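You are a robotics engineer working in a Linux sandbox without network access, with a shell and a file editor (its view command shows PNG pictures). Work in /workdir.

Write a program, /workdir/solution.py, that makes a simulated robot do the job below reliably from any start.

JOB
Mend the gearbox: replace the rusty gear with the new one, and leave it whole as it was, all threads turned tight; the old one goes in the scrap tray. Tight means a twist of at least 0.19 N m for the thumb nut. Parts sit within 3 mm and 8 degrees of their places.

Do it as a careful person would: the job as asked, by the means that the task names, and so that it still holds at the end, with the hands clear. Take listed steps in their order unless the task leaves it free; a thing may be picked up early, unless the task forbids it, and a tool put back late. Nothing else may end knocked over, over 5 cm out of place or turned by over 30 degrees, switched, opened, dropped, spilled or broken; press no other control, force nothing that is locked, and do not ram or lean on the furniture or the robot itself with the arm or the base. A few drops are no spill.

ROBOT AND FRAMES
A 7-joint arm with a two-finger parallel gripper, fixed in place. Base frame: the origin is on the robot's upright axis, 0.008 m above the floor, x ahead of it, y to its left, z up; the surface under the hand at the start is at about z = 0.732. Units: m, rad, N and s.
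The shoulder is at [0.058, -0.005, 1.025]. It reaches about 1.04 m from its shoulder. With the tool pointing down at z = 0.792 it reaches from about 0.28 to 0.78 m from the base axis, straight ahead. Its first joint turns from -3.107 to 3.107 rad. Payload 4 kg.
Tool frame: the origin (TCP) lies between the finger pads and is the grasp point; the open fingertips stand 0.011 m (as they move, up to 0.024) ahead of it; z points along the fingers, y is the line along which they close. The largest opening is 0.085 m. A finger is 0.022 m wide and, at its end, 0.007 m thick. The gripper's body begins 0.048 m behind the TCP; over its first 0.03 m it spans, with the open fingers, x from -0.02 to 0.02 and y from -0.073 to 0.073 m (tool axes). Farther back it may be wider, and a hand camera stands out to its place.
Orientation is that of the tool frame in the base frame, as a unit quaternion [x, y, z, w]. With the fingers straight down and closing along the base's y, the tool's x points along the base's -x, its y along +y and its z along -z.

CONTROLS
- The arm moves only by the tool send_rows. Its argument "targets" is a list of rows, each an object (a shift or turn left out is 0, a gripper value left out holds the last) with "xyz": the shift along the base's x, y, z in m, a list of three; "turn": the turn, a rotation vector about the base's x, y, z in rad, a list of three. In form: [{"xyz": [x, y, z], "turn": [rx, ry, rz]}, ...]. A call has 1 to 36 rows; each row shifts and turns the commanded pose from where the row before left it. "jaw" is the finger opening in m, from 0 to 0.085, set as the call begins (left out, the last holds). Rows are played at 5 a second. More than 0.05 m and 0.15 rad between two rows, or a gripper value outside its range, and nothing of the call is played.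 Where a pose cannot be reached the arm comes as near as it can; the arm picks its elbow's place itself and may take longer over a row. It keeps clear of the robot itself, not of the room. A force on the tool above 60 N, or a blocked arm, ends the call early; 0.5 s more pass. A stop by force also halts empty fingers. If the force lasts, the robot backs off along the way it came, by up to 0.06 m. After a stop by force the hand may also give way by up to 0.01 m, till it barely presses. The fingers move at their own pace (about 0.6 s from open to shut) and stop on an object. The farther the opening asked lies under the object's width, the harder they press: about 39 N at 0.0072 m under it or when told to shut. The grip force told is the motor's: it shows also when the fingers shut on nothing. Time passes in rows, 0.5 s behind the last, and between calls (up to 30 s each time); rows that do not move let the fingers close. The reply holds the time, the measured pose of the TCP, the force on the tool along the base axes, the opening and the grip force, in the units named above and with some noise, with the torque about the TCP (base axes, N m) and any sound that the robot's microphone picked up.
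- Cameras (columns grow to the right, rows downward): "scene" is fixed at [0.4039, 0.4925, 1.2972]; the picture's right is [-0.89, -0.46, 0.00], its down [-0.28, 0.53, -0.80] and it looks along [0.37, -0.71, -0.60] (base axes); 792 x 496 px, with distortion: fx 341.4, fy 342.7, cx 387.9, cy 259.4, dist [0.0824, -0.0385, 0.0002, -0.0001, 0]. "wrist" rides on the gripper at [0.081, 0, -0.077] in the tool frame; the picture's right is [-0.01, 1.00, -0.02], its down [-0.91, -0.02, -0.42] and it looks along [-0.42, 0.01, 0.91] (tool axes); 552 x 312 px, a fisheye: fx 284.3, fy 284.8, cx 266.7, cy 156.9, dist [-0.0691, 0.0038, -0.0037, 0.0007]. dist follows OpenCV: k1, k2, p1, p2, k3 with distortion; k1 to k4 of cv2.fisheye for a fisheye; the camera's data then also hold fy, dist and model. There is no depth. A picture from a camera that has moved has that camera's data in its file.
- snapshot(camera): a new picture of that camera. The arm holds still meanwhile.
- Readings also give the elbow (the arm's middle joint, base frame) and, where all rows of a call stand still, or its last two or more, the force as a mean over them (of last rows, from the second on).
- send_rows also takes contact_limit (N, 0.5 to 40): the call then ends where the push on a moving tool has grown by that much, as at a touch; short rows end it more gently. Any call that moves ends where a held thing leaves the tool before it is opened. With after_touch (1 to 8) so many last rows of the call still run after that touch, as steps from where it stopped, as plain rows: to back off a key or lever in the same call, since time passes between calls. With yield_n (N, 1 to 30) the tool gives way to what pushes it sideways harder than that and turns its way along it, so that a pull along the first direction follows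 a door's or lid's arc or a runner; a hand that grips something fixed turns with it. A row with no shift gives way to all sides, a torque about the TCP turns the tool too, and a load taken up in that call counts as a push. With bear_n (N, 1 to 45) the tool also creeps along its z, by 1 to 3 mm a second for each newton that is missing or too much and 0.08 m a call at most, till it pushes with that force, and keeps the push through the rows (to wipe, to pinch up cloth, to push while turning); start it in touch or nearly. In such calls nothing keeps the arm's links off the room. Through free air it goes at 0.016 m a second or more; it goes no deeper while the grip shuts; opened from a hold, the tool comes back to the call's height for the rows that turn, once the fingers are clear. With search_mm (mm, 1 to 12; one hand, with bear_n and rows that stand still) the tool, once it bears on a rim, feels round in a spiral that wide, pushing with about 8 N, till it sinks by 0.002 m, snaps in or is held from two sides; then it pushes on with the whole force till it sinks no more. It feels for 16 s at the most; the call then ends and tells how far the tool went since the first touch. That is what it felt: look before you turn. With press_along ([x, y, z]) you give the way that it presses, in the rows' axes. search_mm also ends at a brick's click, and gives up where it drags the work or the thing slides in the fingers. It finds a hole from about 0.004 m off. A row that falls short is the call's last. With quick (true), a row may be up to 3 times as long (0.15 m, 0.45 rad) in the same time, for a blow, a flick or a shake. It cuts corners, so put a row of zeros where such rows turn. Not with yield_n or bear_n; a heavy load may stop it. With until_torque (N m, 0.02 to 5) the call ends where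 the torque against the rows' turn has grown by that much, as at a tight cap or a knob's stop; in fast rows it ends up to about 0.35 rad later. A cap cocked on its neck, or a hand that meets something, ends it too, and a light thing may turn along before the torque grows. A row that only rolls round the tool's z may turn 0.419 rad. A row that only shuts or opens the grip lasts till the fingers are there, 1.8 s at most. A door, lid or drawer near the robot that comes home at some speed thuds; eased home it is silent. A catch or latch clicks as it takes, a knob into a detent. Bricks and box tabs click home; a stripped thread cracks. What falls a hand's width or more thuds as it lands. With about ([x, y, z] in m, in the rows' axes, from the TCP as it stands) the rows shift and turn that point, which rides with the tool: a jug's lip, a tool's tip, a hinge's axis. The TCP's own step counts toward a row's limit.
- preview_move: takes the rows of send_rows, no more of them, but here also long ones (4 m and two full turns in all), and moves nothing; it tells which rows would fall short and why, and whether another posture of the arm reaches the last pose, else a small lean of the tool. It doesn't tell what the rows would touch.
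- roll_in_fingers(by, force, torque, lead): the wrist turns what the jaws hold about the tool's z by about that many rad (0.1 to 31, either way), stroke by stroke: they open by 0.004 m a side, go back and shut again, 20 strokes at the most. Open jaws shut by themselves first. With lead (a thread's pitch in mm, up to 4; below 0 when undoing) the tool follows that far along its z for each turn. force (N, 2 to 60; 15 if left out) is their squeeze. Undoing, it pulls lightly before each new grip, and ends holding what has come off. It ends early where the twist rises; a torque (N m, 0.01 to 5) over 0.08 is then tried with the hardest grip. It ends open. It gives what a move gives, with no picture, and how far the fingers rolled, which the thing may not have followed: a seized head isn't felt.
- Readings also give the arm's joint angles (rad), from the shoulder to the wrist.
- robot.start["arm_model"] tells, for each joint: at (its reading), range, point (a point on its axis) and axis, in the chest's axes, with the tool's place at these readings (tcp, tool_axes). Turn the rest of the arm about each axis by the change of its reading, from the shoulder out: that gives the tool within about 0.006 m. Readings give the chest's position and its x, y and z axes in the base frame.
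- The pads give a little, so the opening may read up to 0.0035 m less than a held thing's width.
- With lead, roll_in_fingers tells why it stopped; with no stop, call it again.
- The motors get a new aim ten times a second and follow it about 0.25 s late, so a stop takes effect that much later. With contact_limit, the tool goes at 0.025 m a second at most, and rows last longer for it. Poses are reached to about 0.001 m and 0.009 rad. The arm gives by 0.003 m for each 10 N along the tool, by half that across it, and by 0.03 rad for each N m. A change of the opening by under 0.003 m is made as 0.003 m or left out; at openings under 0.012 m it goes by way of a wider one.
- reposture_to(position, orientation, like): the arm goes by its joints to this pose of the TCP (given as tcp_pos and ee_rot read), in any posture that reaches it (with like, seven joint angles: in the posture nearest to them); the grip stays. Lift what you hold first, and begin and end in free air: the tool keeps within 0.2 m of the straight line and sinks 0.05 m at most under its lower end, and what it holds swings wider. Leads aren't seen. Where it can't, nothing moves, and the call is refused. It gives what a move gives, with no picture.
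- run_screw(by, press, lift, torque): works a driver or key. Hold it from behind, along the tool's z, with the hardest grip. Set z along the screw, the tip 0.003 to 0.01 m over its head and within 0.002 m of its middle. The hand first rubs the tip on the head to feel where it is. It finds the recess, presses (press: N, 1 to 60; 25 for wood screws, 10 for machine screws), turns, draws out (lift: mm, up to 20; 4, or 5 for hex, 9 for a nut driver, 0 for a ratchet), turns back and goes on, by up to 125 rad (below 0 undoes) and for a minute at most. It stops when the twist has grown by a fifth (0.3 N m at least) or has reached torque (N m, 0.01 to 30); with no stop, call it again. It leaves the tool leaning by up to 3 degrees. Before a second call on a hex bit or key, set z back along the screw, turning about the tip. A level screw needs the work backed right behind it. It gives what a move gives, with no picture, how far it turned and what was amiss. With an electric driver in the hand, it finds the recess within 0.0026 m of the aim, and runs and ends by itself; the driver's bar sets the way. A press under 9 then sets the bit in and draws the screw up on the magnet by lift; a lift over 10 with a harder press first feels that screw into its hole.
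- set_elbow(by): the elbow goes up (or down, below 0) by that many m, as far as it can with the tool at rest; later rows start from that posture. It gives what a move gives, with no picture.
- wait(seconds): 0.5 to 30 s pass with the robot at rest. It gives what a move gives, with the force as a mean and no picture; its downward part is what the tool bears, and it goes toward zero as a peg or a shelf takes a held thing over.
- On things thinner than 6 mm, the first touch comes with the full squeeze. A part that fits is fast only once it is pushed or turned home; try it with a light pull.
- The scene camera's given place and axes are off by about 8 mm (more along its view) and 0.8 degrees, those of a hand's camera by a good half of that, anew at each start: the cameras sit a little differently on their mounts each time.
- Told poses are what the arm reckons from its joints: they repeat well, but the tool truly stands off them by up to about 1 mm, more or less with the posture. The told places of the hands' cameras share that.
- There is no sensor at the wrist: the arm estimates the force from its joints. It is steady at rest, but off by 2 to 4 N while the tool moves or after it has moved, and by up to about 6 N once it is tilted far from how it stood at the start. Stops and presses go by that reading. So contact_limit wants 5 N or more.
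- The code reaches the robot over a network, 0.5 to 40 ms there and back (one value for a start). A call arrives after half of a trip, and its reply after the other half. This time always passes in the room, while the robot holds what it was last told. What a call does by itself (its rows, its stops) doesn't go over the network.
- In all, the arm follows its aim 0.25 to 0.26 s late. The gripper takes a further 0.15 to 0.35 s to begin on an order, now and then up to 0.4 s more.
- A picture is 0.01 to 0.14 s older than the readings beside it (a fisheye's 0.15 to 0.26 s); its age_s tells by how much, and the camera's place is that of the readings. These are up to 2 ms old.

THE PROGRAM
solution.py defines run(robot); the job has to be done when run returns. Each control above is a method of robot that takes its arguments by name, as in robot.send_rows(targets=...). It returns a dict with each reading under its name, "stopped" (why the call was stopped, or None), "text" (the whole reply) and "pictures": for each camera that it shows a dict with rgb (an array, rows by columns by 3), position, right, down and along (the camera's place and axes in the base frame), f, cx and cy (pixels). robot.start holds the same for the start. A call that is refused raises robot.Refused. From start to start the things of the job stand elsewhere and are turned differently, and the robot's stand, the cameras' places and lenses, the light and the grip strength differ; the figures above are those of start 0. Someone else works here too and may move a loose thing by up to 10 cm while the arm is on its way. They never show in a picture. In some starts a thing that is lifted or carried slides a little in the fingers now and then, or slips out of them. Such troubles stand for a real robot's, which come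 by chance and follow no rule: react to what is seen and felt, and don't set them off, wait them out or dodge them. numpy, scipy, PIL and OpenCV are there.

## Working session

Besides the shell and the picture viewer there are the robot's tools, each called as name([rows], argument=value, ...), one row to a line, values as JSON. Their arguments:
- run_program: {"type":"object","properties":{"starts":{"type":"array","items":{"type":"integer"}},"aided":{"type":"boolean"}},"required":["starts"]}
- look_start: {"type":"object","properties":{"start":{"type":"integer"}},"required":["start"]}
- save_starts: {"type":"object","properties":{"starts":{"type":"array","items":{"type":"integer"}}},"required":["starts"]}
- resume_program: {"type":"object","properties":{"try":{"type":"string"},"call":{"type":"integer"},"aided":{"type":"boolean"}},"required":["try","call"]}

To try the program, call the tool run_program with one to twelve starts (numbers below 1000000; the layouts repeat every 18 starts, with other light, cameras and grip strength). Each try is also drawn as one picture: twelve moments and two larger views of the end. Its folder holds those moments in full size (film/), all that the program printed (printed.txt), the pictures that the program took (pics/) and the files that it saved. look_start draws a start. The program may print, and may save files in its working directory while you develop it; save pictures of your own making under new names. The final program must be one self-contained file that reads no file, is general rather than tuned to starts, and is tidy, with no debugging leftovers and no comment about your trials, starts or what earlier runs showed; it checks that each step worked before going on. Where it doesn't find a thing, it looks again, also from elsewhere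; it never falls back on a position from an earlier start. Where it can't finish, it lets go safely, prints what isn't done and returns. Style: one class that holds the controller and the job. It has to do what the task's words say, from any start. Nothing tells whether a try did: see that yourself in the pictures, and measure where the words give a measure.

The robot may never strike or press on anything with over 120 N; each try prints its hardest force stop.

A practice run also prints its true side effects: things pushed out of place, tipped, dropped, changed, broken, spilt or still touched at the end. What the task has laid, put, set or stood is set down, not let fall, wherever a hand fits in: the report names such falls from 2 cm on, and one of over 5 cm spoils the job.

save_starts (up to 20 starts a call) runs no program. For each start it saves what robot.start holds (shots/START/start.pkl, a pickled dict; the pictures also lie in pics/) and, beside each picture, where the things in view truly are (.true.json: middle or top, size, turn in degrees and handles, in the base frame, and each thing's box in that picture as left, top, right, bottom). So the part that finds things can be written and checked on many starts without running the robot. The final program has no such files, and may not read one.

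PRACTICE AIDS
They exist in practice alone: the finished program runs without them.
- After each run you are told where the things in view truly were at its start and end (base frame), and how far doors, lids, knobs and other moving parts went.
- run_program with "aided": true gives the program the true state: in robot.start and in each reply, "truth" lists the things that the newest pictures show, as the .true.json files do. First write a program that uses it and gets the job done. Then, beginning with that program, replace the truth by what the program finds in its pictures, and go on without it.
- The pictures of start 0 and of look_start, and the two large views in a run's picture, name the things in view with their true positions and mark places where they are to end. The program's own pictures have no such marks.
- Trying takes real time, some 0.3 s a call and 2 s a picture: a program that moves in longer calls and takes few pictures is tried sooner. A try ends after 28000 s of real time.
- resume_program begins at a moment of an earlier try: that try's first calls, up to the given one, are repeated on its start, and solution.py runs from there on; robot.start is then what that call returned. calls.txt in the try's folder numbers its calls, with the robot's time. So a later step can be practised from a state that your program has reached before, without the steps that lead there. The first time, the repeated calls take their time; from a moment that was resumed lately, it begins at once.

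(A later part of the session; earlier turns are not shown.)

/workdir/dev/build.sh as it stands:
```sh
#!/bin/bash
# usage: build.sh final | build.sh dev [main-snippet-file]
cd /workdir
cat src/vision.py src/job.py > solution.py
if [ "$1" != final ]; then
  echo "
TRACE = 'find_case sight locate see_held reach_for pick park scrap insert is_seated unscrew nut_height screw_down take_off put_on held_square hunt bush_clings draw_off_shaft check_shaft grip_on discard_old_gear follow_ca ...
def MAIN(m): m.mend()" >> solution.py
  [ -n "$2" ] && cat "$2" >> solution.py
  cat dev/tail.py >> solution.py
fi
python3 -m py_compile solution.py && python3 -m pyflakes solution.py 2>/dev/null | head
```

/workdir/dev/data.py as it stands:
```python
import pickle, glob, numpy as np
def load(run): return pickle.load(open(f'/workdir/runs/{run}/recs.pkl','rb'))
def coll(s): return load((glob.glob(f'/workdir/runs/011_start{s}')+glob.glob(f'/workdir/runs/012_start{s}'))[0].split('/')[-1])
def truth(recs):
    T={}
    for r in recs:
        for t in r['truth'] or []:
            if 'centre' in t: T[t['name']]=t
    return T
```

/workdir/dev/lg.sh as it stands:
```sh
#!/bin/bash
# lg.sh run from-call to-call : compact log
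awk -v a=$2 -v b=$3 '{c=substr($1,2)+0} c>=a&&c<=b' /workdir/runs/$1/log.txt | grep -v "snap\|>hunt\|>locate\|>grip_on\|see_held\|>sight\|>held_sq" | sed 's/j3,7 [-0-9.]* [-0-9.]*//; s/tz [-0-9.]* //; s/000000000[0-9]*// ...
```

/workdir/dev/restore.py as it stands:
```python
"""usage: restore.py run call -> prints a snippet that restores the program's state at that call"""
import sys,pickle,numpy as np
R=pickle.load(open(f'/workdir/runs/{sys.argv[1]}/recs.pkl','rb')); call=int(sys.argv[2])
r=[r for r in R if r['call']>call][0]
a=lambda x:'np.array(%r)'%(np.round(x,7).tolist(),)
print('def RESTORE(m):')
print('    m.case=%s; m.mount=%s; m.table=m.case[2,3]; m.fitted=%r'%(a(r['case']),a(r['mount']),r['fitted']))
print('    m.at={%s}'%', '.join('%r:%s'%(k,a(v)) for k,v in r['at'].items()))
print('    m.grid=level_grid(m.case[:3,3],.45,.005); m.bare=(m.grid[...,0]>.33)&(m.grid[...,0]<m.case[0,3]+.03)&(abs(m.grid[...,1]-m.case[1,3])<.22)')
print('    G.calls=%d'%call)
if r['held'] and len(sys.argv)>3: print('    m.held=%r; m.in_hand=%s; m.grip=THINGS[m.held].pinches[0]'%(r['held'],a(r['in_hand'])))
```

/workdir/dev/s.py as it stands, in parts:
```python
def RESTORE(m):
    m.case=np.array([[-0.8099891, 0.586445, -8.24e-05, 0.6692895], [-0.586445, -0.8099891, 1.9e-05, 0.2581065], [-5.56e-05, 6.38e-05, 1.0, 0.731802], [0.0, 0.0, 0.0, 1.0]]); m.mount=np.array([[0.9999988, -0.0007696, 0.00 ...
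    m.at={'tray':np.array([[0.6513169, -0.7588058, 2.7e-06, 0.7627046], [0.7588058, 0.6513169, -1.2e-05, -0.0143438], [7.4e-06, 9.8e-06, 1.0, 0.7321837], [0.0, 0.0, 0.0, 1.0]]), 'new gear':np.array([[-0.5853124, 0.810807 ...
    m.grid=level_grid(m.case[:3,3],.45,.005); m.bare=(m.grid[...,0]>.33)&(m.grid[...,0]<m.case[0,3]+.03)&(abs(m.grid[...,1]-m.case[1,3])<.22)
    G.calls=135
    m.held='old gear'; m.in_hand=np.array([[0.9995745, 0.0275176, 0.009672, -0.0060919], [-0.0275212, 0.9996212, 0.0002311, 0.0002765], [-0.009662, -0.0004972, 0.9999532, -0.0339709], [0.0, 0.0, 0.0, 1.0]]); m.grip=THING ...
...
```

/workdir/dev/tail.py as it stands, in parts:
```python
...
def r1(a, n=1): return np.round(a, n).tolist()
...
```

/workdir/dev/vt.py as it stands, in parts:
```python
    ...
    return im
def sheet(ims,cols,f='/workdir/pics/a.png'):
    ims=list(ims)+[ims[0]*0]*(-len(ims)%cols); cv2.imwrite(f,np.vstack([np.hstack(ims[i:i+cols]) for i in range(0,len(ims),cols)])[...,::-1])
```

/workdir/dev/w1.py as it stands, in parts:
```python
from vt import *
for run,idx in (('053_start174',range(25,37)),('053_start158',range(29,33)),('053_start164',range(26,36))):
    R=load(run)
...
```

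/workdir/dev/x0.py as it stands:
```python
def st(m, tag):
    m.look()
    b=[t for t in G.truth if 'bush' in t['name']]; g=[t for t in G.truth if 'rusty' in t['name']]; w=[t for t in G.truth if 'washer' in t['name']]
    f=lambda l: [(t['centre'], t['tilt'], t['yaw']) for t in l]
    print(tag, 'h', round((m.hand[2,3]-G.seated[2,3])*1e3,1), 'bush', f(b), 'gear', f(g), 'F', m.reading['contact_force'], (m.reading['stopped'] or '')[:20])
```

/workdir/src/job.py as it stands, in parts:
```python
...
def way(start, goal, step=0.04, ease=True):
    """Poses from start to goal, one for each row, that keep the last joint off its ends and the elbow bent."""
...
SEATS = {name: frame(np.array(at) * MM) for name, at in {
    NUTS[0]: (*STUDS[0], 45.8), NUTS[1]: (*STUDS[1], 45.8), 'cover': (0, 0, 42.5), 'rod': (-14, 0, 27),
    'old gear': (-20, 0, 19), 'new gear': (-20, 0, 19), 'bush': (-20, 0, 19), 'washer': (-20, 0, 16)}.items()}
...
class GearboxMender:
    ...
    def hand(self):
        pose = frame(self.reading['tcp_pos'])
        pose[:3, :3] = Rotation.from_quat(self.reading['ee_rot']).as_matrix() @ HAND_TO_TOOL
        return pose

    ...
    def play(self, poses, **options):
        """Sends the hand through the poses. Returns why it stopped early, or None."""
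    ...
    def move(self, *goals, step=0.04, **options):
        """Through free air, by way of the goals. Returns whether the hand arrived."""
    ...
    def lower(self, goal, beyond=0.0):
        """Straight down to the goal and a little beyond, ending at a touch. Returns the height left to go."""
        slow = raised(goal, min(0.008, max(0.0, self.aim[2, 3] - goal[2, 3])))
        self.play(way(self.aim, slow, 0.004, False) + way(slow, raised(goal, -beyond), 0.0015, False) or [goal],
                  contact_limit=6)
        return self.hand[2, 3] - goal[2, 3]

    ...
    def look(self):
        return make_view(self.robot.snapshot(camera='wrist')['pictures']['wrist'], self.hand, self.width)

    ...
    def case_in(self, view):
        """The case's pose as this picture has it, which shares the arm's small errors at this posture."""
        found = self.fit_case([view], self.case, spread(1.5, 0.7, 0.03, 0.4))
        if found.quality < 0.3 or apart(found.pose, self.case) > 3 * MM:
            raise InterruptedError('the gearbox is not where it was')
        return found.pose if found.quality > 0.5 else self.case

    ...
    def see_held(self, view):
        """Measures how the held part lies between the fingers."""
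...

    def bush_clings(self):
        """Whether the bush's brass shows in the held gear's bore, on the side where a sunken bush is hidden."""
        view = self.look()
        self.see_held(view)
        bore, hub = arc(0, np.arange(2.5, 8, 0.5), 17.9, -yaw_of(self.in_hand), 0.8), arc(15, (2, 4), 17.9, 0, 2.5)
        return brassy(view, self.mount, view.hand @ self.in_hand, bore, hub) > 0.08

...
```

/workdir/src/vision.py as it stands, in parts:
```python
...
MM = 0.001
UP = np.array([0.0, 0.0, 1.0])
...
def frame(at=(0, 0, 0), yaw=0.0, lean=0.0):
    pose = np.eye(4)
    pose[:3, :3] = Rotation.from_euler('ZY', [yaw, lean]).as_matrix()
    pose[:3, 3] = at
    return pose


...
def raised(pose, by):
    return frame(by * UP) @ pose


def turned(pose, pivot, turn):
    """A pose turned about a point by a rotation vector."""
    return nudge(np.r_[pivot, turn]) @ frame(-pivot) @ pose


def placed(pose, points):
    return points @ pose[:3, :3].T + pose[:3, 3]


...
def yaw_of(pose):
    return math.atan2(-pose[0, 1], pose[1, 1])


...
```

resume_program(try="053_start174", call=135, aided=true)

```text
start 174: the program ran to its end; ended at 539 s after 74 calls; force stops 0; side effects: gb gear old is still touched; picture: runs/057_start174/film.png
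truly, at the start (base frame, m): gear case middle [0.669, 0.258, 0.763], turned -144.0 degrees; gear middle [0.703, 0.494, 0.75], turned -126.0 degrees; drive pinion middle [0.715, 0.292, 0.772], turned -144.0 degrees; drive slider middle [0.616, 0.22, 0.759], turned -144.0 degrees; slider wiper middle [0.614, 0.219, 0.766], turned -144.0 degrees; gear case cover middle [0.673, 0.261, 0.784], turned -144.0 degrees; thumb nut middle [0.672, 0.322, 0.786], turned -144.0 degrees; thumb nut middle [0.666, 0.194, 0.786], turned -144.0 degrees; scrap tray top [0.762, -0.015, 0.736], turned -41.0 degrees
truly, at the end (base frame, m): gear case middle [0.669, 0.258, 0.763], turned -144.0 degrees; gear bush middle [0.685, 0.27, 0.773], turned -142.0 degrees; gear middle [0.703, 0.494, 0.75], turned -126.0 degrees; drive pinion middle [0.715, 0.292, 0.772], turned -143.0 degrees; drive slider middle [0.616, 0.22, 0.759], turned -144.0 degrees; connecting rod middle [0.491, 0.164, 0.736], turned -146.0 degrees; slider wiper middle [0.614, 0.219, 0.766], turned -144.0 degrees; gear case cover middle [0.478, 0.327, 0.742], turned -129.0 degrees; thumb nut middle [0.589, 0.357, 0.74], turned 74.0 degrees; thumb nut middle [0.683, 0.113, 0.74], turned -37.0 degrees; rusty gear middle [0.685, 0.269, 0.784], turned -143.0 degrees; scrap tray top [0.762, -0.015, 0.736], turned -41.0 degrees; gear board middle [0.655, 0.515, 0.741], turned -101.0 degrees; gearbox leaflet middle [0.954, 0.291, 0.865], turned -78.0 degrees; scrap tray middle [0.762, -0.015, 0.745], turned -41.0 degrees
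0 mode 0 h 16.6 [(768, 0, -142), (783, 1, -143)]
1 mode 1 h 16.5 [(769, 1, -142), (783, 1, -143)]
2 mode 2 h 16.0 [(768, 0, -143), (782, 1, -143)]
3 mode 0 h 15.8 [(769, 0, -144), (783, 1, -143)]
4 mode 1 h 16.0 [(769, 1, -144), (782, 1, -143)]
5 mode 2 h 15.7 [(768, 0, -143), (781, 1, -143)]
6 mode 0 h 15.3 [(769, 0, -143), (782, 1, -143)]
7 mode 1 h 15.3 [(769, 1, -144), (782, 1, -143)]
8 mode 2 h 15.2 [(768, 0, -144), (781, 1, -143)]
9 mode 0 h 14.9 [(769, 0, -143), (782, 1, -143)]
10 mode 1 h 14.8 [(770, 1, -142), (783, 1, -143)]
11 mode 2 h 14.5 [(769, 0, -142), (782, 1, -143)]
12 mode 0 h 14.6 [(770, 0, -143), (783, 1, -143)]
13 mode 1 h 14.3 [(770, 1, -143), (782, 1, -143)]
14 mode 2 h 14.1 [(770, 0, -142), (782, 1, -143)]
15 mode 0 h 14.0 [(770, 0, -143), (782, 1, -143)]
16 mode 1 h 13.9 [(770, 1, -143), (782, 1, -143)]
17 mode 2 h 13.8 [(769, 0, -143), (781, 1, -143)]
18 mode 0 h 13.5 [(770, 1, -143), (781, 1, -143)]
19 mode 1 h 13.6 [(771, 1, -143), (782, 1, -143)]
20 mode 2 h 13.5 [(771, 0, -144), (783, 1, -143)]
21 mode 0 h 13.1 [(770, 1, -143), (781, 1, -143)]
22 mode 1 h 13.3 [(773, 1, -143), (784, 0, -143)]
23 mode 2 h 13.4 [(773, 1, -142), (784, 1, -143)]
sim 538.7 real 453 calls 209
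```

```bash
cd /workdir; cat > dev/x1.py <<'E'
def rel(m):
    m.look()
    b=[t for t in G.truth if 'bush' in t['name']]; g=[t for t in G.truth if 'rusty' in t['name']]
    return '%s' % ([(round(t['centre'][2]*1e3), t['tilt'], round(t['yaw'])) for t in b+g],)
def MAIN(m):
    RESTORE(m)
    seated = G.seated = frame([0.6814,0.2662,0.7843], yaw_of(m.hand))
    m.move(raised(seated,0.062), raised(seated,0.05), step=0.02)
    free = raised(seated,0.024)
    m.lower(free)
    bore = (free @ m.in_hand)[:3,3]
    caught = True
    for k in range(30):
        if caught:
            rows = way(m.aim, raised(seated,0.004), 0.0007, False)
            m.play([turned(p, bore, 0.4*math.sin(4*math.pi*(i+1)/len(rows))*UP*0.8) for i,p in enumerate(rows)])
            print('   pressed h %.1f'%((m.hand[2,3]-seated[2,3])*1e3), m.reading['contact_force'], rel(m))
        else:
            m.lower(raised(seated,0.0135))
        m.move(free, step=0.004)
        s = rel(m); caught = not s.startswith(('[(761','[(760'))
        print(k, s, end='\n' if caught else ';')
E
cat dev/r174.py dev/x0.py dev/x1.py > dev/s.py; dev/build.sh dev dev/s.py
```

```text
(no output)
```

resume_program(try="053_start174", call=135, aided=true)

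```text
start 174: the program ran to its end; ended at 681 s after 122 calls; force stops 0; side effects: gb gear old is still touched; picture: runs/058_start174/film.png
truly, at the start (base frame, m): gear case middle [0.669, 0.258, 0.763], turned -144.0 degrees; gear middle [0.703, 0.494, 0.75], turned -126.0 degrees; drive pinion middle [0.715, 0.292, 0.772], turned -144.0 degrees; drive slider middle [0.616, 0.22, 0.759], turned -144.0 degrees; slider wiper middle [0.614, 0.219, 0.766], turned -144.0 degrees; gear case cover middle [0.673, 0.261, 0.784], turned -144.0 degrees; thumb nut middle [0.672, 0.322, 0.786], turned -144.0 degrees; thumb nut middle [0.666, 0.194, 0.786], turned -144.0 degrees; scrap tray top [0.762, -0.015, 0.736], turned -41.0 degrees
truly, at the end (base frame, m): gear case middle [0.669, 0.258, 0.763], turned -144.0 degrees; thrust washer middle [0.685, 0.27, 0.75], turned -159.0 degrees; gear bush middle [0.685, 0.27, 0.783], turned -143.0 degrees; gear middle [0.703, 0.494, 0.75], turned -126.0 degrees; drive pinion middle [0.715, 0.292, 0.772], turned 38.0 degrees; drive slider middle [0.616, 0.22, 0.759], turned -144.0 degrees; connecting rod middle [0.491, 0.164, 0.736], turned -146.0 degrees; slider wiper middle [0.614, 0.219, 0.766], turned -144.0 degrees; gear case cover middle [0.478, 0.327, 0.742], turned -129.0 degrees; thumb nut middle [0.589, 0.357, 0.74], turned 74.0 degrees; thumb nut middle [0.683, 0.113, 0.74], turned -37.0 degrees; rusty gear middle [0.686, 0.269, 0.782], turned -142.0 degrees; scrap tray top [0.762, -0.015, 0.736], turned -41.0 degrees; gear board middle [0.655, 0.515, 0.741], turned -101.0 degrees; gearbox leaflet middle [0.954, 0.291, 0.865], turned -78.0 degrees; scrap tray middle [0.762,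 -0.015, 0.745], turned -41.0 degrees
43), (782, 3, -143)]
   pressed h 6.6 [-4.4, 0.2, 5.1] [(761, 1, -143), (766, 2, -143)]
6 [(777, 2, -142), (783, 2, -143)]
   pressed h 2.9 [-2.2, -0.3, 1.6] [(761, 0, -131), (762, 2, -143)]
7 [(783, 3, -143)]
   pressed h 2.9 [-0.2, -1.3, 1.8] [(761, 0, -145), (762, 1, -143)]
8 [(780, 0, -145), (781, 1, -143)]
   pressed h 4.9 [1.1, 1.5, 0.2] [(763, 2, -146), (764, 2, -143)]
9 [(783, 2, -146), (784, 2, -143)]
   pressed h 4.3 [0.3, 0.3, 0.4] [(763, 1, -145), (764, 2, -143)]
10 [(782, 1, -146), (783, 2, -143)]
   pressed h 3.8 [-0.2, -1.4, 0.5] [(762, 0, -145), (763, 2, -143)]
11 [(782, 0, -146), (783, 2, -143)]
   pressed h 3.4 [0.3, 1.6, 1.1] [(762, 1, -145), (763, 2, -143)]
12 [(781, 1, -145), (782, 2, -143)]
   pressed h 2.6 [-0.2, 0.4, 1.6] [(761, 1, -144), (762, 2, -143)]
13 [(781, 1, -144), (782, 2, -143)]
   pressed h 2.4 [0.1, 2.0, 0.0] [(761, 1, -144), (762, 2, -143)]
14 [(781, 1, -144), (781, 2, -143)]
   pressed h 3.9 [-1.0, -0.6, 0.3] [(762, 0, -144), (763, 2, -143)]
15 [(782, 0, -144), (783, 2, -143)]
   pressed h 2.9 [-0.8, -0.7, -0.9] [(762, 0, -144), (762, 2, -143)]
16 [(781, 0, -144), (782, 2, -143)]
   pressed h 2.3 [1.3, 1.6, 2.7] [(761, 2, -143), (762, 2, -142)]
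17 [(781, 2, -143), (781, 2, -143)]
   pressed h 3.6 [-0.1, -0.5, 1.5] [(763, 3, -142), (763, 3, -142)]
18 [(782, 3, -142), (783, 3, -142)]
   pressed h 3.4 [0.3, 0.9, 1.0] [(763, 3, -142), (763, 3, -142)]
19 [(782, 3, -142), (782, 3, -142)]
   pressed h 3.8 [-0.5, 1.7, 2.8] [(763, 3, -142), (763, 3, -142)]
20 [(782, 3, -142), (782, 3, -142)]
   pressed h 2.9 [-0.3, 1.3, 3.7] [(762, 3, -142), (762, 3, -142)]
21 [(781, 3, -142), (782, 3, -142)]
   pressed h 2.8 [0.8, 1.4, -1.7] [(762, 2, -140), (762, 3, -142)]
22 [(782, 2, -140), (782, 3, -142)]
   pressed h 2.6 [-0.3, 0.3, 1.5] [(762, 2, -140), (762, 3, -142)]
23 [(782, 2, -140), (782, 3, -142)]
   pressed h 3.6 [0.0, 1.4, 0.1] [(764, 3, -141), (763, 4, -142)]
24 [(784, 3, -141), (784, 4, -142)]
   pressed h 4.1 [0.2, -1.2, 2.0] [(764, 3, -141), (764, 3, -142)]
25 [(785, 3, -141), (784, 3, -142)]
   pressed h 4.5 [1.2, 0.5, 1.0] [(764, 2, -143), (764, 3, -142)]
26 [(784, 2, -144), (783, 3, -142)]
   pressed h 3.2 [-2.1, 0.4, -0.3] [(763, 3, -142), (763, 3, -142)]
27 [(783, 3, -142), (783, 3, -142)]
   pressed h 3.0 [0.7, 1.3, 1.7] [(763, 3, -143), (762, 3, -142)]
28 [(783, 3, -143), (782, 3, -142)]
   pressed h 2.3 [0.2, 0.3, 2.6] [(763, 2, -143), (762, 3, -142)]
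29 [(783, 2, -143), (782, 3, -142)]
sim 681.1 real 882 calls 257
```

```bash
cd /workdir; head -12 runs/058_start174/printed.txt; cd dev; python3 - <<'E'
from vt import *
R=load('058_start174')
for t in R[-1]['truth']:
    if any(k in t['name'] for k in ('bush','rusty','washer')): print(t)
E
```

```text
   pressed h 5.4 [-0.9, 1.0, 5.6] [(761, 1, -142), (765, 7, -143)]
0 [(779, 1, -142), (783, 7, -143)]
   pressed h 5.5 [-4.8, 0.8, 3.6] [(761, 1, -143), (765, 7, -144)]
1 [(778, 2, -142), (782, 7, -143)]
   pressed h 5.5 [-4.4, 1.3, 1.8] [(761, 2, -143), (765, 6, -144)]
2 [(779, 3, -143), (784, 6, -144)]
   pressed h 6.1 [-5.3, -1.6, 3.9] [(762, 2, -143), (765, 4, -143)]
3 [(779, 4, -143), (783, 4, -143)]
   pressed h 5.1 [-2.8, -0.2, 2.3] [(761, 2, -143), (764, 3, -143)]
4 [(779, 4, -143), (783, 3, -143)]
   pressed h 5.0 [-4.3, 0.5, 3.8] [(761, 2, -144), (764, 3, -143)]
5 [(777, 6, -143), (782, 3, -143)]
{'name': 'gear bush', 'centre': [0.685, 0.27, 0.783], 'size': [0.013, 0.013, 0.02], 'yaw': -143.0, 'tilt': 2, 'foot_top_z': [0.772, 0.793]}
{'name': 'rusty gear', 'centre': [0.686, 0.269, 0.782], 'size': [0.055, 0.055, 0.018], 'yaw': -142.0, 'tilt': 3, 'foot_top_z': [0.771, 0.793]}
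```

```bash
cd /workdir/dev; cat > w2.py <<'E'
import glob,re,numpy as np
rows=[]
for f in sorted(glob.glob('/workdir/runs/0[345]*_start*/log.txt')):
    L=open(f).read().split('\n')
    i=[k for k,l in enumerate(L) if '>draw_off_shaft' in l]
    if not i or not any('>find_case' in l for l in L): continue
    ys=[eval(l.split('in hand')[1])[1] for l in L[:i[0]] if 'in hand' in l]
    j=[k for k,l in enumerate(L) if '>scrap' in l and k>i[0]]; j=j[0] if j else len(L)
    g=[eval(l.split('in hand')[1]) for l in L[i[0]:j] if 'in hand' in l]
    F=sum('<is_seated False' in l for l in L[i[0]:j])
    rows.append((f.split('/')[3],ys,g,F))
for n,ys,g,F in rows:
    if F or len(g)>8: print(n,ys,[x[:2] for x in g[:3]],len(g),F)
y=np.array([g[0][1] for n,ys,g,F in rows if g]); print(len(y),'gear y',np.percentile(y,[0,5,25,50,75,95,100]))
a=np.array([(np.mean(ys[-2:]),g[0][1]) for n,ys,g,F in rows if g and len(ys)==4]); print(np.percentile(a[:,0],[0,5,25,50,75,95,100]), np.corrcoef(a.T)[0,1])
E
python3 w2.py; grep -n "def spread" -A4 ../src/vision.py;  grep -n "MOUNT_SPREAD\|def calibrate" ../src/vision.py; grep -n "def calibrate" -A22 ../src/vision.py
```

```text
031_start39 [-0.3, -0.1, 0.1, -0.0] [[-0.3, -0.2], [-0.3, -0.1], [-0.2, -0.0]] 41 0
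033_start44 [-0.3, -0.5, -0.1, -0.4] [[0.3, -0.1], [0.7, -0.2], [1.1, -0.2]] 3 1
034_start57 [-0.3, 0.3, 0.2, 0.3] [[0.6, 0.3], [0.7, 0.2], [0.7, 0.1]] 9 0
036_start73 [-0.3, 0.3, 0.2, 0.4] [[-1.0, 0.2], [-1.0, 0.2], [-1.6, -0.1]] 33 0
053_start158 [0.6, 0.4, 0.8, 0.4] [[-0.3, 0.6], [-0.2, 0.5], [-0.1, 0.5]] 5 6
053_start174 [0.4, 0.3, 0.4, 0.5] [[-0.6, 0.5], [-0.1, 0.3]] 2 6
129 gear y [-0.8 -0.3 -0.1  0.1  0.3  0.6  0.9]
[-0.95  -0.305  0.     0.15   0.3    0.55   0.7  ] 0.651114956979923
470:def spread(level, height, tilt, yaw):
471-    """How well a pose is known beforehand, from mm and degrees."""
472-    return np.r_[np.array([level, level, height]) * MM, np.radians([tilt, tilt, yaw])]
473-
474-
547:MOUNT_SPREAD = np.r_[[4 * MM] * 3, [0.005] * 3]
550:def calibrate(views, guess):
566:        pose, mount = solve(matches, anchor, loose, pose, mount, MOUNT_SPREAD)
567:    return fit(SHUT_CASE, views, mount, pose, loose, mount_spread=MOUNT_SPREAD)
550:def calibrate(views, guess):
551-    """The shut case's pose and the camera's mount, from pictures taken all round the hand's axis."""
552-    def settle(view, about, heights, flips):
553-        turns = [yaw_of(about) + flip + math.radians(d) for flip in flips for d in range(-6, 7, 2)]
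554-        fits = [fit(SHUT_CASE, [view], np.eye(4), start, spread(10, 10, 1, 5)) for height in heights
555-                for start in sweep(SHUT_CASE, [view], np.eye(4), about[:3, 3] + height * UP, 0.04, 0.002, turns)]
556-        return best_of(fits)
557-
558-    first = settle(views[0], guess, np.arange(-0.032, 0.033, 0.008), (0, math.pi))
559-    alone = [settle(view, first.pose, (-0.003, 0.003), (0,)) for view in views]
560-    best = max(alone, key=lambda f: f.quality)
561-    pose = anchor = frame(best.pose[:3, 3], yaw_of(best.pose))
562-    mount, loose = np.eye(4), spread(20, 10, 0.01, 10)
563-    matches = [match(SHUT_CASE, view, mount, f.pose, visible(SHUT_CASE, view, mount, f.pose, ()), 2)
564-               for view, f in zip(views, alone) if f.quality > 0.8 * best.quality > 0]
565-    for _ in range(3 if matches else 0):
566-        pose, mount = solve(matches, anchor, loose, pose, mount, MOUNT_SPREAD)
567-    return fit(SHUT_CASE, views, mount, pose, loose, mount_spread=MOUNT_SPREAD)
568-
569-
570-def bare_table(views, mount, centre, span, cell):
571-    """A level grid about the case, and where on it the pictures show the table's own colour, unbroken."""
572-    grid = level_grid(centre, span, cell)
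```

```bash
cd /workdir/dev; cat > w3.py <<'E'
from vt import *
import glob
runs=['033_start44','053_start158','053_start174','053_start164']+[f.split('/')[-1] for f in sorted(glob.glob('/workdir/runs/050_*'))+sorted(glob.glob('/workdir/runs/049_*'))]
ims=[]
for run in runs:
    try: R=load(run)
    except Exception as e: print(run,'none'); continue
    r=[r for r in R if r['tag']=='bush_clings'][-1]
    a=np.asarray(r['pic']['rgb']).astype(float)[165:265,215:335]
    a=(255*(a/255)**0.6).astype(np.uint8)
    a=cv2.resize(a,(240,200),interpolation=cv2.INTER_CUBIC); cv2.putText(a,run[9:],(2,14),0,0.5,(255,255,0),1); ims.append(a)
while len(ims)%7: ims.append(ims[0]*0)
cv2.imwrite('/workdir/pics/a.png',np.vstack([np.hstack(ims[i:i+7]) for i in range(0,len(ims),7)])[...,::-1])
E
python3 w3.py
```

```text
(no output)
```

View /workdir/pics/a.png

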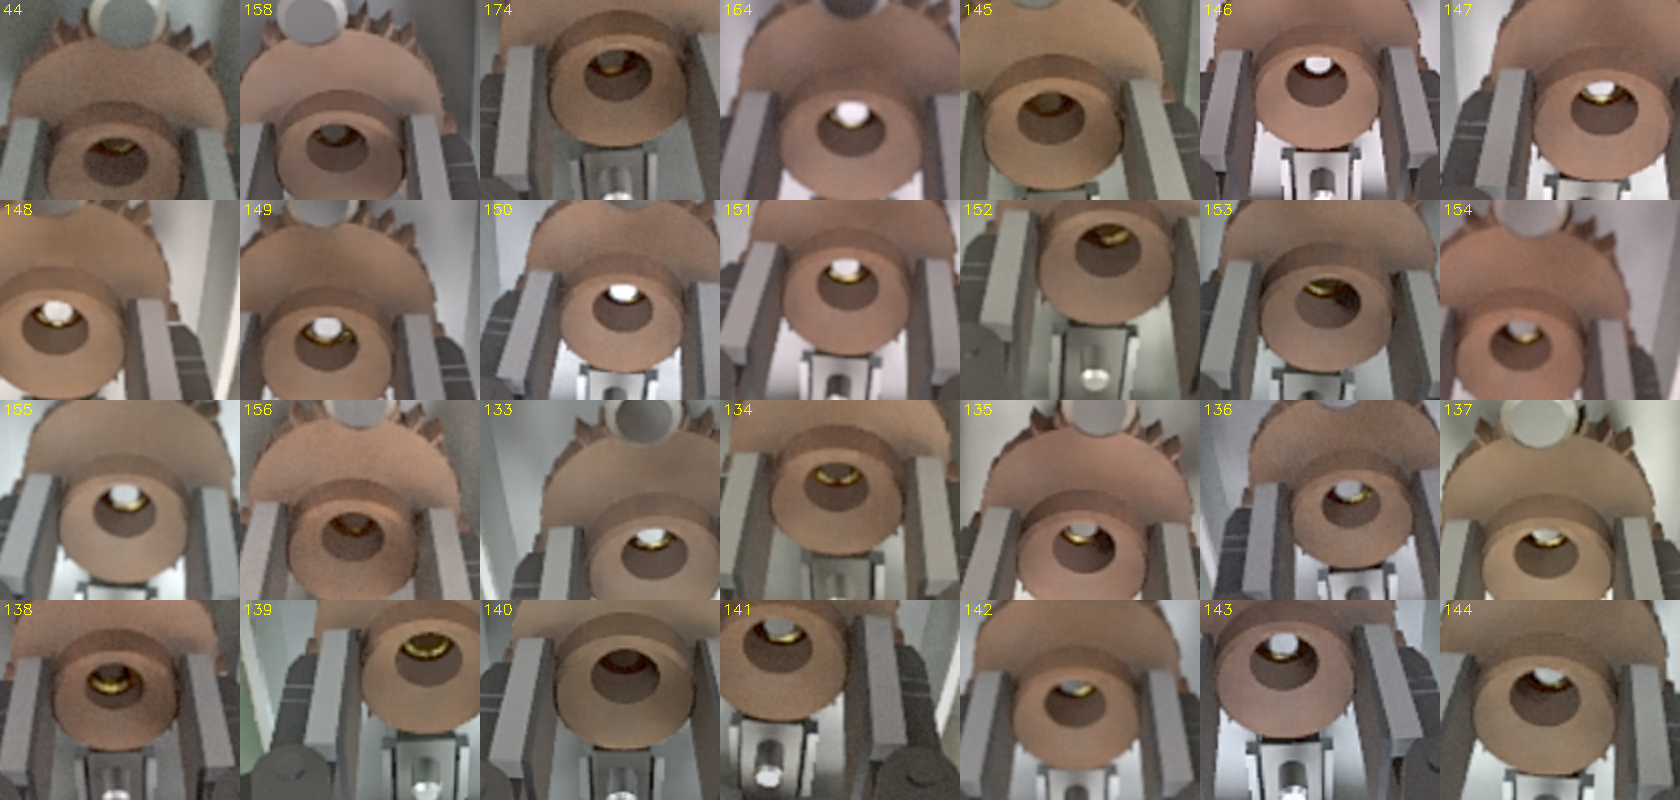

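```bash
cd /workdir; python3 dev/restore.py 053_start174 130 held > dev/r174.py; cat > dev/x1.py <<'E'
def rel(m):
    m.look()
    b=[t for t in G.truth if 'bush' in t['name']]; g=[t for t in G.truth if 'rusty' in t['name']]
    return '%s' % ([(r1(np.array(t['centre'])*1e3,0), t['tilt'], round(t['yaw'])) for t in b+g],)
def MAIN(m):
    RESTORE(m)
    z0 = 0.7843
    m.move(raised(m.aim, z0+0.0135-m.aim[2,3]), step=0.004)
    view = m.look(); m.see_held(view)
    off = (m.case_in(view) @ SEATS['bush'] - m.hand @ m.in_hand)[:3,3] * [1,1,0]
    print('off in hand axes', r1(off @ m.hand[:3,:3] * 1e3, 2), 'inhand', r1(m.in_hand[:3,3]*1e3,2))
    mid = frame(off) @ m.hand
    for dx,dy,n in ((0,0,8),(0,-0.6,3),(0.6,0,3),(-0.6,0,3),(0,0.6,3),(0,-1.2,3),(1.2,0,3),(-1.2,0,3),(0,1.2,3),(0,-2,2),(2,0,2),(-2,0,2),(0,2,2)):
        p = mid @ frame((dx*MM,dy*MM,0)); out=[]
        for k in range(n):
            m.move(p, step=0.004); F = np.array(m.reading['contact_force']) @ m.hand[:3,:3]
            m.move(raised(p,0.0105), step=0.004)
            m.move(raised(mid,0.0105), step=0.004)
            gap = m.lower(mid); out.append((r1(F[:2]), round(gap*1e3,1)))
            if gap > 0.0015:
                m.move(raised(mid,0.0105), step=0.004); print(dx,dy,out,'STOP',rel(m)); return
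        print(dx,dy,out)
E
cat dev/r174.py dev/x0.py dev/x1.py > dev/s.py; dev/build.sh dev dev/s.py
```

```text
(no output)
```

resume_program(try="053_start174", call=130, aided=true)

```text
start 174: the program ran to its end; ended at 419 s after 16 calls; force stops 0; side effects: gb gear old is still touched; picture: runs/059_start174/film.png
truly, at the start (base frame, m): gear case middle [0.669, 0.258, 0.763], turned -144.0 degrees; gear middle [0.703, 0.494, 0.75], turned -126.0 degrees; drive pinion middle [0.715, 0.292, 0.772], turned -144.0 degrees; drive slider middle [0.616, 0.22, 0.759], turned -144.0 degrees; slider wiper middle [0.614, 0.219, 0.766], turned -144.0 degrees; gear case cover middle [0.673, 0.261, 0.784], turned -144.0 degrees; thumb nut middle [0.672, 0.322, 0.786], turned -144.0 degrees; thumb nut middle [0.666, 0.194, 0.786], turned -144.0 degrees; scrap tray top [0.762, -0.015, 0.736], turned -41.0 degrees
truly, at the end (base frame, m): gear case middle [0.669, 0.258, 0.763], turned -144.0 degrees; gear middle [0.703, 0.494, 0.75], turned -126.0 degrees; drive pinion middle [0.715, 0.292, 0.772], turned -143.0 degrees; drive slider middle [0.616, 0.22, 0.759], turned -144.0 degrees; connecting rod middle [0.491, 0.164, 0.736], turned -146.0 degrees; slider wiper middle [0.614, 0.219, 0.766], turned -144.0 degrees; gear case cover middle [0.478, 0.327, 0.742], turned -129.0 degrees; thumb nut middle [0.589, 0.357, 0.74], turned 74.0 degrees; thumb nut middle [0.683, 0.113, 0.74], turned -37.0 degrees; rusty gear middle [0.685, 0.27, 0.783], turned -143.0 degrees; scrap tray top [0.762, -0.015, 0.736], turned -41.0 degrees; gear board middle [0.655, 0.515, 0.741], turned -101.0 degrees; gearbox leaflet middle [0.954, 0.291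, 0.865], turned -78.0 degrees; scrap tray middle [0.762, -0.015, 0.745], turned -41.0 degrees
off in hand axes [0.6, -0.78, 0.0] inhand [-5.7, 0.43, -34.21]
0 0 [([-0.6, -0.4], np.float64(-0.1)), ([-2.1, -0.1], np.float64(-0.5)), ([-2.0, 0.3], np.float64(3.5))] STOP [([685.0, 270.0, 783.0], 0, -143)]
sim 419.4 real 46 calls 146
```

```bash
cd /workdir; dev/lg.sh 059_start174 130 150 200 | grep send; cat > dev/x1.py <<'E'
def rel(m):
    m.look()
    b=[t for t in G.truth if 'bush' in t['name']]; g=[t for t in G.truth if 'rusty' in t['name']]
    return '%s' % ([(r1(np.array(t['centre'])*1e3,0), t['tilt'], round(t['yaw'])) for t in b+g],), bool(b) and b[0]['centre'][2]>0.765
def MAIN(m):
    RESTORE(m)
    z0 = 0.7843
    m.move(raised(m.aim, z0+0.0135-m.aim[2,3]), step=0.004)
    view = m.look(); m.see_held(view)
    off = (m.case_in(view) @ SEATS['bush'] - m.hand @ m.in_hand)[:3,3] * [1,1,0]
    mid = frame(off) @ m.hand
    for k in range(30):
        m.move(mid, step=0.004)
        m.move(raised(mid,0.0105), step=0.004)
        m.move(raised(mid,0.0105), step=0.004)
        gap = m.lower(mid); print(round(gap*1e3,1), end=' ')
        if gap > 0.0015:
            print(m.reading['contact_force'], rel(m)[0])
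            m.move(raised(mid,0.0105), step=0.004); m.move(raised(mid,0.048), step=0.008); m.move(mid @ frame((0,-0.075,0.048)), step=0.02)
            s, locked = rel(m); print('   aside', s)
            if locked: return
            m.move(raised(mid,0.048), raised(mid,0.0105), step=0.015)
E
cat dev/r174.py dev/x0.py dev/x1.py > dev/s.py; dev/build.sh dev dev/s.py
```

```text
131 send 5 p [681.6,266.3,798.0] e [0.0,0.2,0.2] f [0.8,0.1,0.0] w 0.0301 
133 send 5 p [680.6,267.3,798.1] e [-0.1,0.7,0.1] f [0.3,0.7,1.4] w 0.0301 
134 send 6 p [680.9,267.1,808.6] e [0.2,0.5,0.1] f [0.3,-0.3,-1.5] w 0.0301 
135 send 5 p [680.8,267.1,808.3] e [0.1,0.5,-0.2] f [0.3,-0.2,-1.6] w 0.0301 
136 send 7 {'cl': 6} p [680.8,266.5,797.9] e [0.1,-0.1,-0.1] f [1.6,1.3,3.8] w 0.0301 
137 send 1 p [681.0,266.6,798.3] e [0.3,0.0,0.3] f [1.6,1.3,3.9] w 0.0301 
138 send 6 p [680.9,266.5,808.4] e [0.2,-0.1,-0.1] f [-0.8,-0.5,0.2] w 0.0301 
139 send 5 p [680.9,266.4,808.0] e [0.2,-0.2,-0.5] f [-0.9,-0.5,0.1] w 0.0301 
140 send 7 {'cl': 6} p [680.9,266.6,797.5] e [0.2,0.0,-0.5] f [1.8,0.9,1.7] w 0.0301 
141 send 1 p [680.9,266.7,797.6] e [0.2,0.1,-0.4] f [1.8,0.9,1.7] w 0.0301 
142 send 6 p [681.1,266.4,808.7] e [0.4,-0.2,0.2] f [1.1,-0.2,-1.8] w 0.0301 
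143 send 5 p [681.1,266.3,808.5] e [0.4,-0.3,0.0] f [1.1,-0.2,-1.8] w 0.0301 
144 send 7 {'cl': 6} p [680.8,266.5,801.5] e [0.1,-0.1,3.5] f [-0.6,0.3,1.8] w 0.0301 stopped in row 7: TOUCH
145 send 5 p [680.8,266.6,808.5] e [0.1,0.0,0.0] f [-0.5,1.7,0.2] w 0.0301 
```

resume_program(try="053_start174", call=130, aided=true)

```text
start 174: the program ran to its end; ended at 412 s after 11 calls; force stops 0; side effects: gb gear old is still touched; picture: runs/060_start174/film.png
truly, at the start (base frame, m): gear case middle [0.669, 0.258, 0.763], turned -144.0 degrees; gear middle [0.703, 0.494, 0.75], turned -126.0 degrees; drive pinion middle [0.715, 0.292, 0.772], turned -144.0 degrees; drive slider middle [0.616, 0.22, 0.759], turned -144.0 degrees; slider wiper middle [0.614, 0.219, 0.766], turned -144.0 degrees; gear case cover middle [0.673, 0.261, 0.784], turned -144.0 degrees; thumb nut middle [0.672, 0.322, 0.786], turned -144.0 degrees; thumb nut middle [0.666, 0.194, 0.786], turned -144.0 degrees; scrap tray top [0.762, -0.015, 0.736], turned -41.0 degrees
truly, at the end (base frame, m): gear case middle [0.669, 0.258, 0.763], turned -144.0 degrees; thrust washer middle [0.684, 0.27, 0.75], turned -143.0 degrees; gear bush middle [0.641, 0.331, 0.806], turned -143.0 degrees; gear middle [0.703, 0.494, 0.75], turned -126.0 degrees; drive pinion middle [0.715, 0.292, 0.772], turned -143.0 degrees; drive slider middle [0.616, 0.22, 0.759], turned -144.0 degrees; connecting rod middle [0.491, 0.164, 0.736], turned -146.0 degrees; slider wiper middle [0.614, 0.219, 0.766], turned -144.0 degrees; gear case cover middle [0.478, 0.327, 0.742], turned -129.0 degrees; thumb nut middle [0.589, 0.357, 0.74], turned 74.0 degrees; thumb nut middle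 [0.683, 0.113, 0.74], turned -37.0 degrees; rusty gear middle [0.64, 0.331, 0.82], turned -143.0 degrees; scrap tray top [0.762, -0.015, 0.736], turned -41.0 degrees; gear board middle [0.655, 0.515, 0.741], turned -101.0 degrees; gearbox leaflet middle [0.954, 0.291, 0.865], turned -78.0 degrees; scrap tray middle [0.762, -0.015, 0.745], turned -41.0 degrees
2.3 [1.1, 0.6, 3.1] [([685.0, 270.0, 775.0], 1, -143)]
   aside [([641.0, 331.0, 806.0], 0, -143), ([640.0, 331.0, 820.0], 1, -143)]
sim 412.1 real 32 calls 141
```

```bash
cd /workdir; cat > dev/x0.py <<'E'
def rel(m):
    m.look()
    b=[t for t in G.truth if 'bush' in t['name']]; g=[t for t in G.truth if 'rusty' in t['name']]
    return '%s' % ([(r1(np.array(t['centre'])*1e3,0), t['tilt'], round(t['yaw'])) for t in b+g],), bool(b) and b[0]['centre'][2]>0.765
def aside(m, p):
    m.move(raised(p,0.0105), step=0.004); m.move(raised(p,0.048), step=0.008); m.move(p @ frame((0,-0.075,0.048)), step=0.02)
    s, locked = rel(m); print('   aside', s)
    m.move(raised(p,0.048), raised(p,0.0105), step=0.015)
    return locked
def centre(m):
    m.move(raised(m.aim, 0.7843+0.0135-m.aim[2,3]), step=0.004)
    view = m.look(); m.see_held(view)
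    shaft = m.case_in(view) @ SEATS['bush']
    return frame((shaft - m.hand @ m.in_hand)[:3,3] * [1,1,0]) @ m.hand, shaft[:3,3]
E
cat > dev/x1.py <<'E'
def MAIN(m):
    RESTORE(m)
    mid, shaft = centre(m)
    for deg in (12, 22, 6, 30, 45, 0):
        p = turned(mid, shaft, math.radians(deg)*UP)
        m.move(p if deg == 12 else raised(p,0.0105), step=0.004)
        print('\ntwist', deg, end=' ')
        for k in range(8):
            gap = m.lower(p); print(round(gap*1e3,1), end=' ')
            if k == 0: print(rel(m)[0], end=' ')
            if gap > 0.0015 and aside(m, p): return
            m.move(raised(p,0.0105), step=0.004)
E
cat dev/r174.py dev/x0.py dev/x1.py > dev/s.py; dev/build.sh dev dev/s.py
```

```text
(no output)
```

resume_program(try="053_start174", call=130, aided=true)

```text
start 174: the program ran to its end; ended at 586 s after 110 calls; force stops 0; side effects: gb gear old is still touched; picture: runs/061_start174/film.png
truly, at the start (base frame, m): gear case middle [0.669, 0.258, 0.763], turned -144.0 degrees; gear middle [0.703, 0.494, 0.75], turned -126.0 degrees; drive pinion middle [0.715, 0.292, 0.772], turned -144.0 degrees; drive slider middle [0.616, 0.22, 0.759], turned -144.0 degrees; slider wiper middle [0.614, 0.219, 0.766], turned -144.0 degrees; gear case cover middle [0.673, 0.261, 0.784], turned -144.0 degrees; thumb nut middle [0.672, 0.322, 0.786], turned -144.0 degrees; thumb nut middle [0.666, 0.194, 0.786], turned -144.0 degrees; scrap tray top [0.762, -0.015, 0.736], turned -41.0 degrees
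truly, at the end (base frame, m): gear case middle [0.669, 0.258, 0.763], turned -144.0 degrees; thrust washer middle [0.685, 0.27, 0.75], turned -144.0 degrees; gear bush middle [0.685, 0.27, 0.772], turned -148.0 degrees; gear middle [0.703, 0.494, 0.75], turned -126.0 degrees; drive pinion middle [0.715, 0.292, 0.772], turned -143.0 degrees; drive slider middle [0.616, 0.22, 0.759], turned -144.0 degrees; connecting rod middle [0.491, 0.164, 0.736], turned -146.0 degrees; slider wiper middle [0.614, 0.219, 0.766], turned -144.0 degrees; gear case cover middle [0.478, 0.327, 0.742], turned -129.0 degrees; thumb nut middle [0.589, 0.357, 0.74], turned 74.0 degrees; thumb nut middle [0.683, 0.113, 0.74], turned -37.0 degrees; rusty gear middle [0.684, 0.269, 0.784], turned -143.0 degrees; scrap tray top [0.762, -0.015, 0.736], turned -41.0 degrees; gear board middle [0.655, 0.515, 0.741], turned -101.0 degrees; gearbox leaflet middle [0.954, 0.291, 0.865], turned -78.0 degrees; scrap tray middle [0.762, -0.015, 0.745], turned -41.0 degrees

twist 12 0.2 [([685.0, 270.0, 761.0], 0, -137), ([685.0, 270.0, 773.0], 1, -131)] 0.8 0.7 0.8 0.7 0.6 0.6 0.8 
twist 22 0.4 [([685.0, 270.0, 761.0], 1, -127), ([685.0, 269.0, 773.0], 0, -121)] 0.6 0.4 1.0 1.0 0.7 0.7 0.4 
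twist 6 0.2 [([685.0, 270.0, 761.0], 1, -142), ([684.0, 270.0, 773.0], 0, -137)] 0.3 1.0 1.0 0.9 0.5 0.9 0.4 
twist 30 0.5 [([685.0, 270.0, 761.0], 0, -118), ([685.0, 269.0, 773.0], 0, -113)] 0.6 0.6 0.8 0.9 0.7 1.0 0.5 
twist 45 1.1 [([685.0, 270.0, 762.0], 1, -102), ([685.0, 269.0, 773.0], 0, -98)] 0.7 0.5 1.1 0.9 0.6 0.6 0.7 
twist 0 0.8 [([685.0, 270.0, 761.0], 1, -148), ([685.0, 269.0, 773.0], 0, -143)] 0.3 0.7 0.5 1.3 0.6 0.2 0.7 sim 585.7 real 428 calls 240
```

```bash
cd /workdir; cat > dev/x1.py <<'E'
def MAIN(m):
    RESTORE(m)
    mid, shaft = centre(m)
    locked = False; tests = 0
    for k in range(60):
        m.move(raised(mid,0.0105), step=0.004)
        gap = m.lower(mid); print(round(gap*1e3,1), end=' ')
        if gap > 0.0015 or locked:
            if not locked:
                locked = aside(m, mid); m.lower(mid)
            if locked:
                p = raised(mid, m.hand[2,3]-mid[2,3]-0.004)
                m.play(way(m.aim,p,0.002,False))
                m.play([turned(p, shaft, 0.2*(1-i/36)*math.sin(i*math.pi/4)*UP) for i in range(1,37)])
                print('dithered h %.1f'%((m.hand[2,3]-0.7843)*1e3), rel(m)[0])
                locked = aside(m, mid); tests += 1
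                if tests > 6: return
E
cat dev/r174.py dev/x0.py dev/x1.py > dev/s.py; dev/build.sh dev dev/s.py
```

```text
(no output)
```

resume_program(try="053_start174", call=130, aided=true)

```text
start 174: the program ran to its end; ended at 732 s after 170 calls; force stops 0; side effects: gb gear old is still touched; picture: runs/062_start174/film.png
truly, at the start (base frame, m): gear case middle [0.669, 0.258, 0.763], turned -144.0 degrees; gear middle [0.703, 0.494, 0.75], turned -126.0 degrees; drive pinion middle [0.715, 0.292, 0.772], turned -144.0 degrees; drive slider middle [0.616, 0.22, 0.759], turned -144.0 degrees; slider wiper middle [0.614, 0.219, 0.766], turned -144.0 degrees; gear case cover middle [0.673, 0.261, 0.784], turned -144.0 degrees; thumb nut middle [0.672, 0.322, 0.786], turned -144.0 degrees; thumb nut middle [0.666, 0.194, 0.786], turned -144.0 degrees; scrap tray top [0.762, -0.015, 0.736], turned -41.0 degrees
truly, at the end (base frame, m): gear case middle [0.669, 0.258, 0.763], turned -144.0 degrees; thrust washer middle [0.684, 0.27, 0.75], turned -145.0 degrees; gear bush middle [0.685, 0.27, 0.776], turned -140.0 degrees; gear middle [0.703, 0.494, 0.75], turned -126.0 degrees; drive pinion middle [0.715, 0.292, 0.772], turned -120.0 degrees; drive slider middle [0.616, 0.22, 0.759], turned -144.0 degrees; connecting rod middle [0.491, 0.164, 0.736], turned -146.0 degrees; slider wiper middle [0.614, 0.219, 0.766], turned -144.0 degrees; gear case cover middle [0.478, 0.327, 0.742], turned -129.0 degrees; thumb nut middle [0.589, 0.357, 0.74], turned 74.0 degrees; thumb nut middle [0.683, 0.113, 0.74], turned -37.0 degrees; rusty gear middle [0.685, 0.269, 0.782], turned -143.0 degrees; scrap tray top [0.762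, -0.015, 0.736], turned -41.0 degrees; gear board middle [0.655, 0.515, 0.741], turned -101.0 degrees; gearbox leaflet middle [0.954, 0.291, 0.865], turned -78.0 degrees; scrap tray middle [0.762, -0.015, 0.745], turned -41.0 degrees
0.6 0.4 0.7 0.8 0.8 0.9 0.6 0.8 1.0 0.6 1.0 0.7 0.8 0.6 0.9 0.4 0.5 0.3 1.2 0.7 1.1 0.6 0.9 1.3 0.9 0.7 0.4 0.3 -0.1 0.5 0.3 0.6 0.3 0.8 0.5 0.4 0.6 0.9 0.6 0.3 0.8 0.8 0.8 0.5 0.4 1.1 3.9    aside [([641.0, 331.0, 808.0], 0, -144), ([641.0, 331.0, 820.0], 1, -143)]
dithered h 9.7 [([685.0, 270.0, 761.0], 0, -142), ([685.0, 270.0, 768.0], 1, -143)]
   aside [([640.0, 331.0, 813.0], 0, -142), ([641.0, 330.0, 820.0], 1, -143)]
-0.4 dithered h 8.9 [([685.0, 270.0, 761.0], 0, -140), ([685.0, 270.0, 768.0], 0, -143)]
   aside [([641.0, 331.0, 814.0], 0, -140), ([641.0, 330.0, 820.0], 0, -143)]
-0.5 dithered h 9.4 [([685.0, 270.0, 762.0], 0, -140), ([685.0, 270.0, 768.0], 0, -143)]
   aside [([641.0, 331.0, 814.0], 0, -140), ([640.0, 331.0, 820.0], 1, -143)]
0.2 dithered h 10.4 [([685.0, 270.0, 763.0], 0, -140), ([685.0, 270.0, 769.0], 0, -143)]
   aside [([641.0, 331.0, 814.0], 0, -140), ([641.0, 331.0, 820.0], 0, -143)]
0.2 dithered h 9.7 [([685.0, 270.0, 762.0], 1, -139), ([685.0, 270.0, 768.0], 0, -143)]
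   aside [([641.0, 331.0, 814.0], 1, -139), ([641.0, 331.0, 820.0], 0, -143)]
0.2 dithered h 10.0 [([685.0, 270.0, 762.0], 1, -140), ([685.0, 270.0, 769.0], 0, -143)]
   aside [([641.0, 331.0, 813.0], 1, -139), ([640.0, 331.0, 820.0], 0, -143)]
0.0 dithered h 9.9 [([685.0, 270.0, 762.0], 1, -140), ([684.0, 270.0, 769.0], 0, -143)]
   aside [([641.0, 331.0, 814.0], 1, -139), ([640.0, 330.0, 820.0], 0, -143)]
sim 732.3 real 647 calls 300
```

```bash
cd /workdir; python3 dev/restore.py 053_start174 135 held > dev/r174b.py; cat > dev/x1.py <<'E'
def MAIN(m):
    RESTORE(m)
    seated = frame([0.6814,0.2662,0.7843], yaw_of(m.hand))
    m.move(raised(seated,0.062), raised(seated,0.05), step=0.02)
    free = raised(seated,0.024)
    m.lower(free)
    mouth = placed(free @ m.in_hand, 2 * MM * UP)
    for swing, ax in ((0.18,0),(0.25,0),(0.25,0),(0.32,0),(0.32,0)):
        axis = m.case[:3,ax]
        rows = [turned(free, mouth, swing*math.sin(k*math.pi/8)*axis) for k in range(1,33)]
        m.play(rows[:4]+rows[3:4]); print('   peak', m.reading['contact_force'], m.reading['wrist_torque'], rel(m)[0])
        m.play(rows[4:]+[free])
        s, locked = rel(m); print(swing, ax, s)
        if not locked: break
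    aside(m, raised(seated,0.0135))
E
cat dev/r174b.py dev/x0.py dev/x1.py > dev/s.py; dev/build.sh dev dev/s.py
```

```text
(no output)
```

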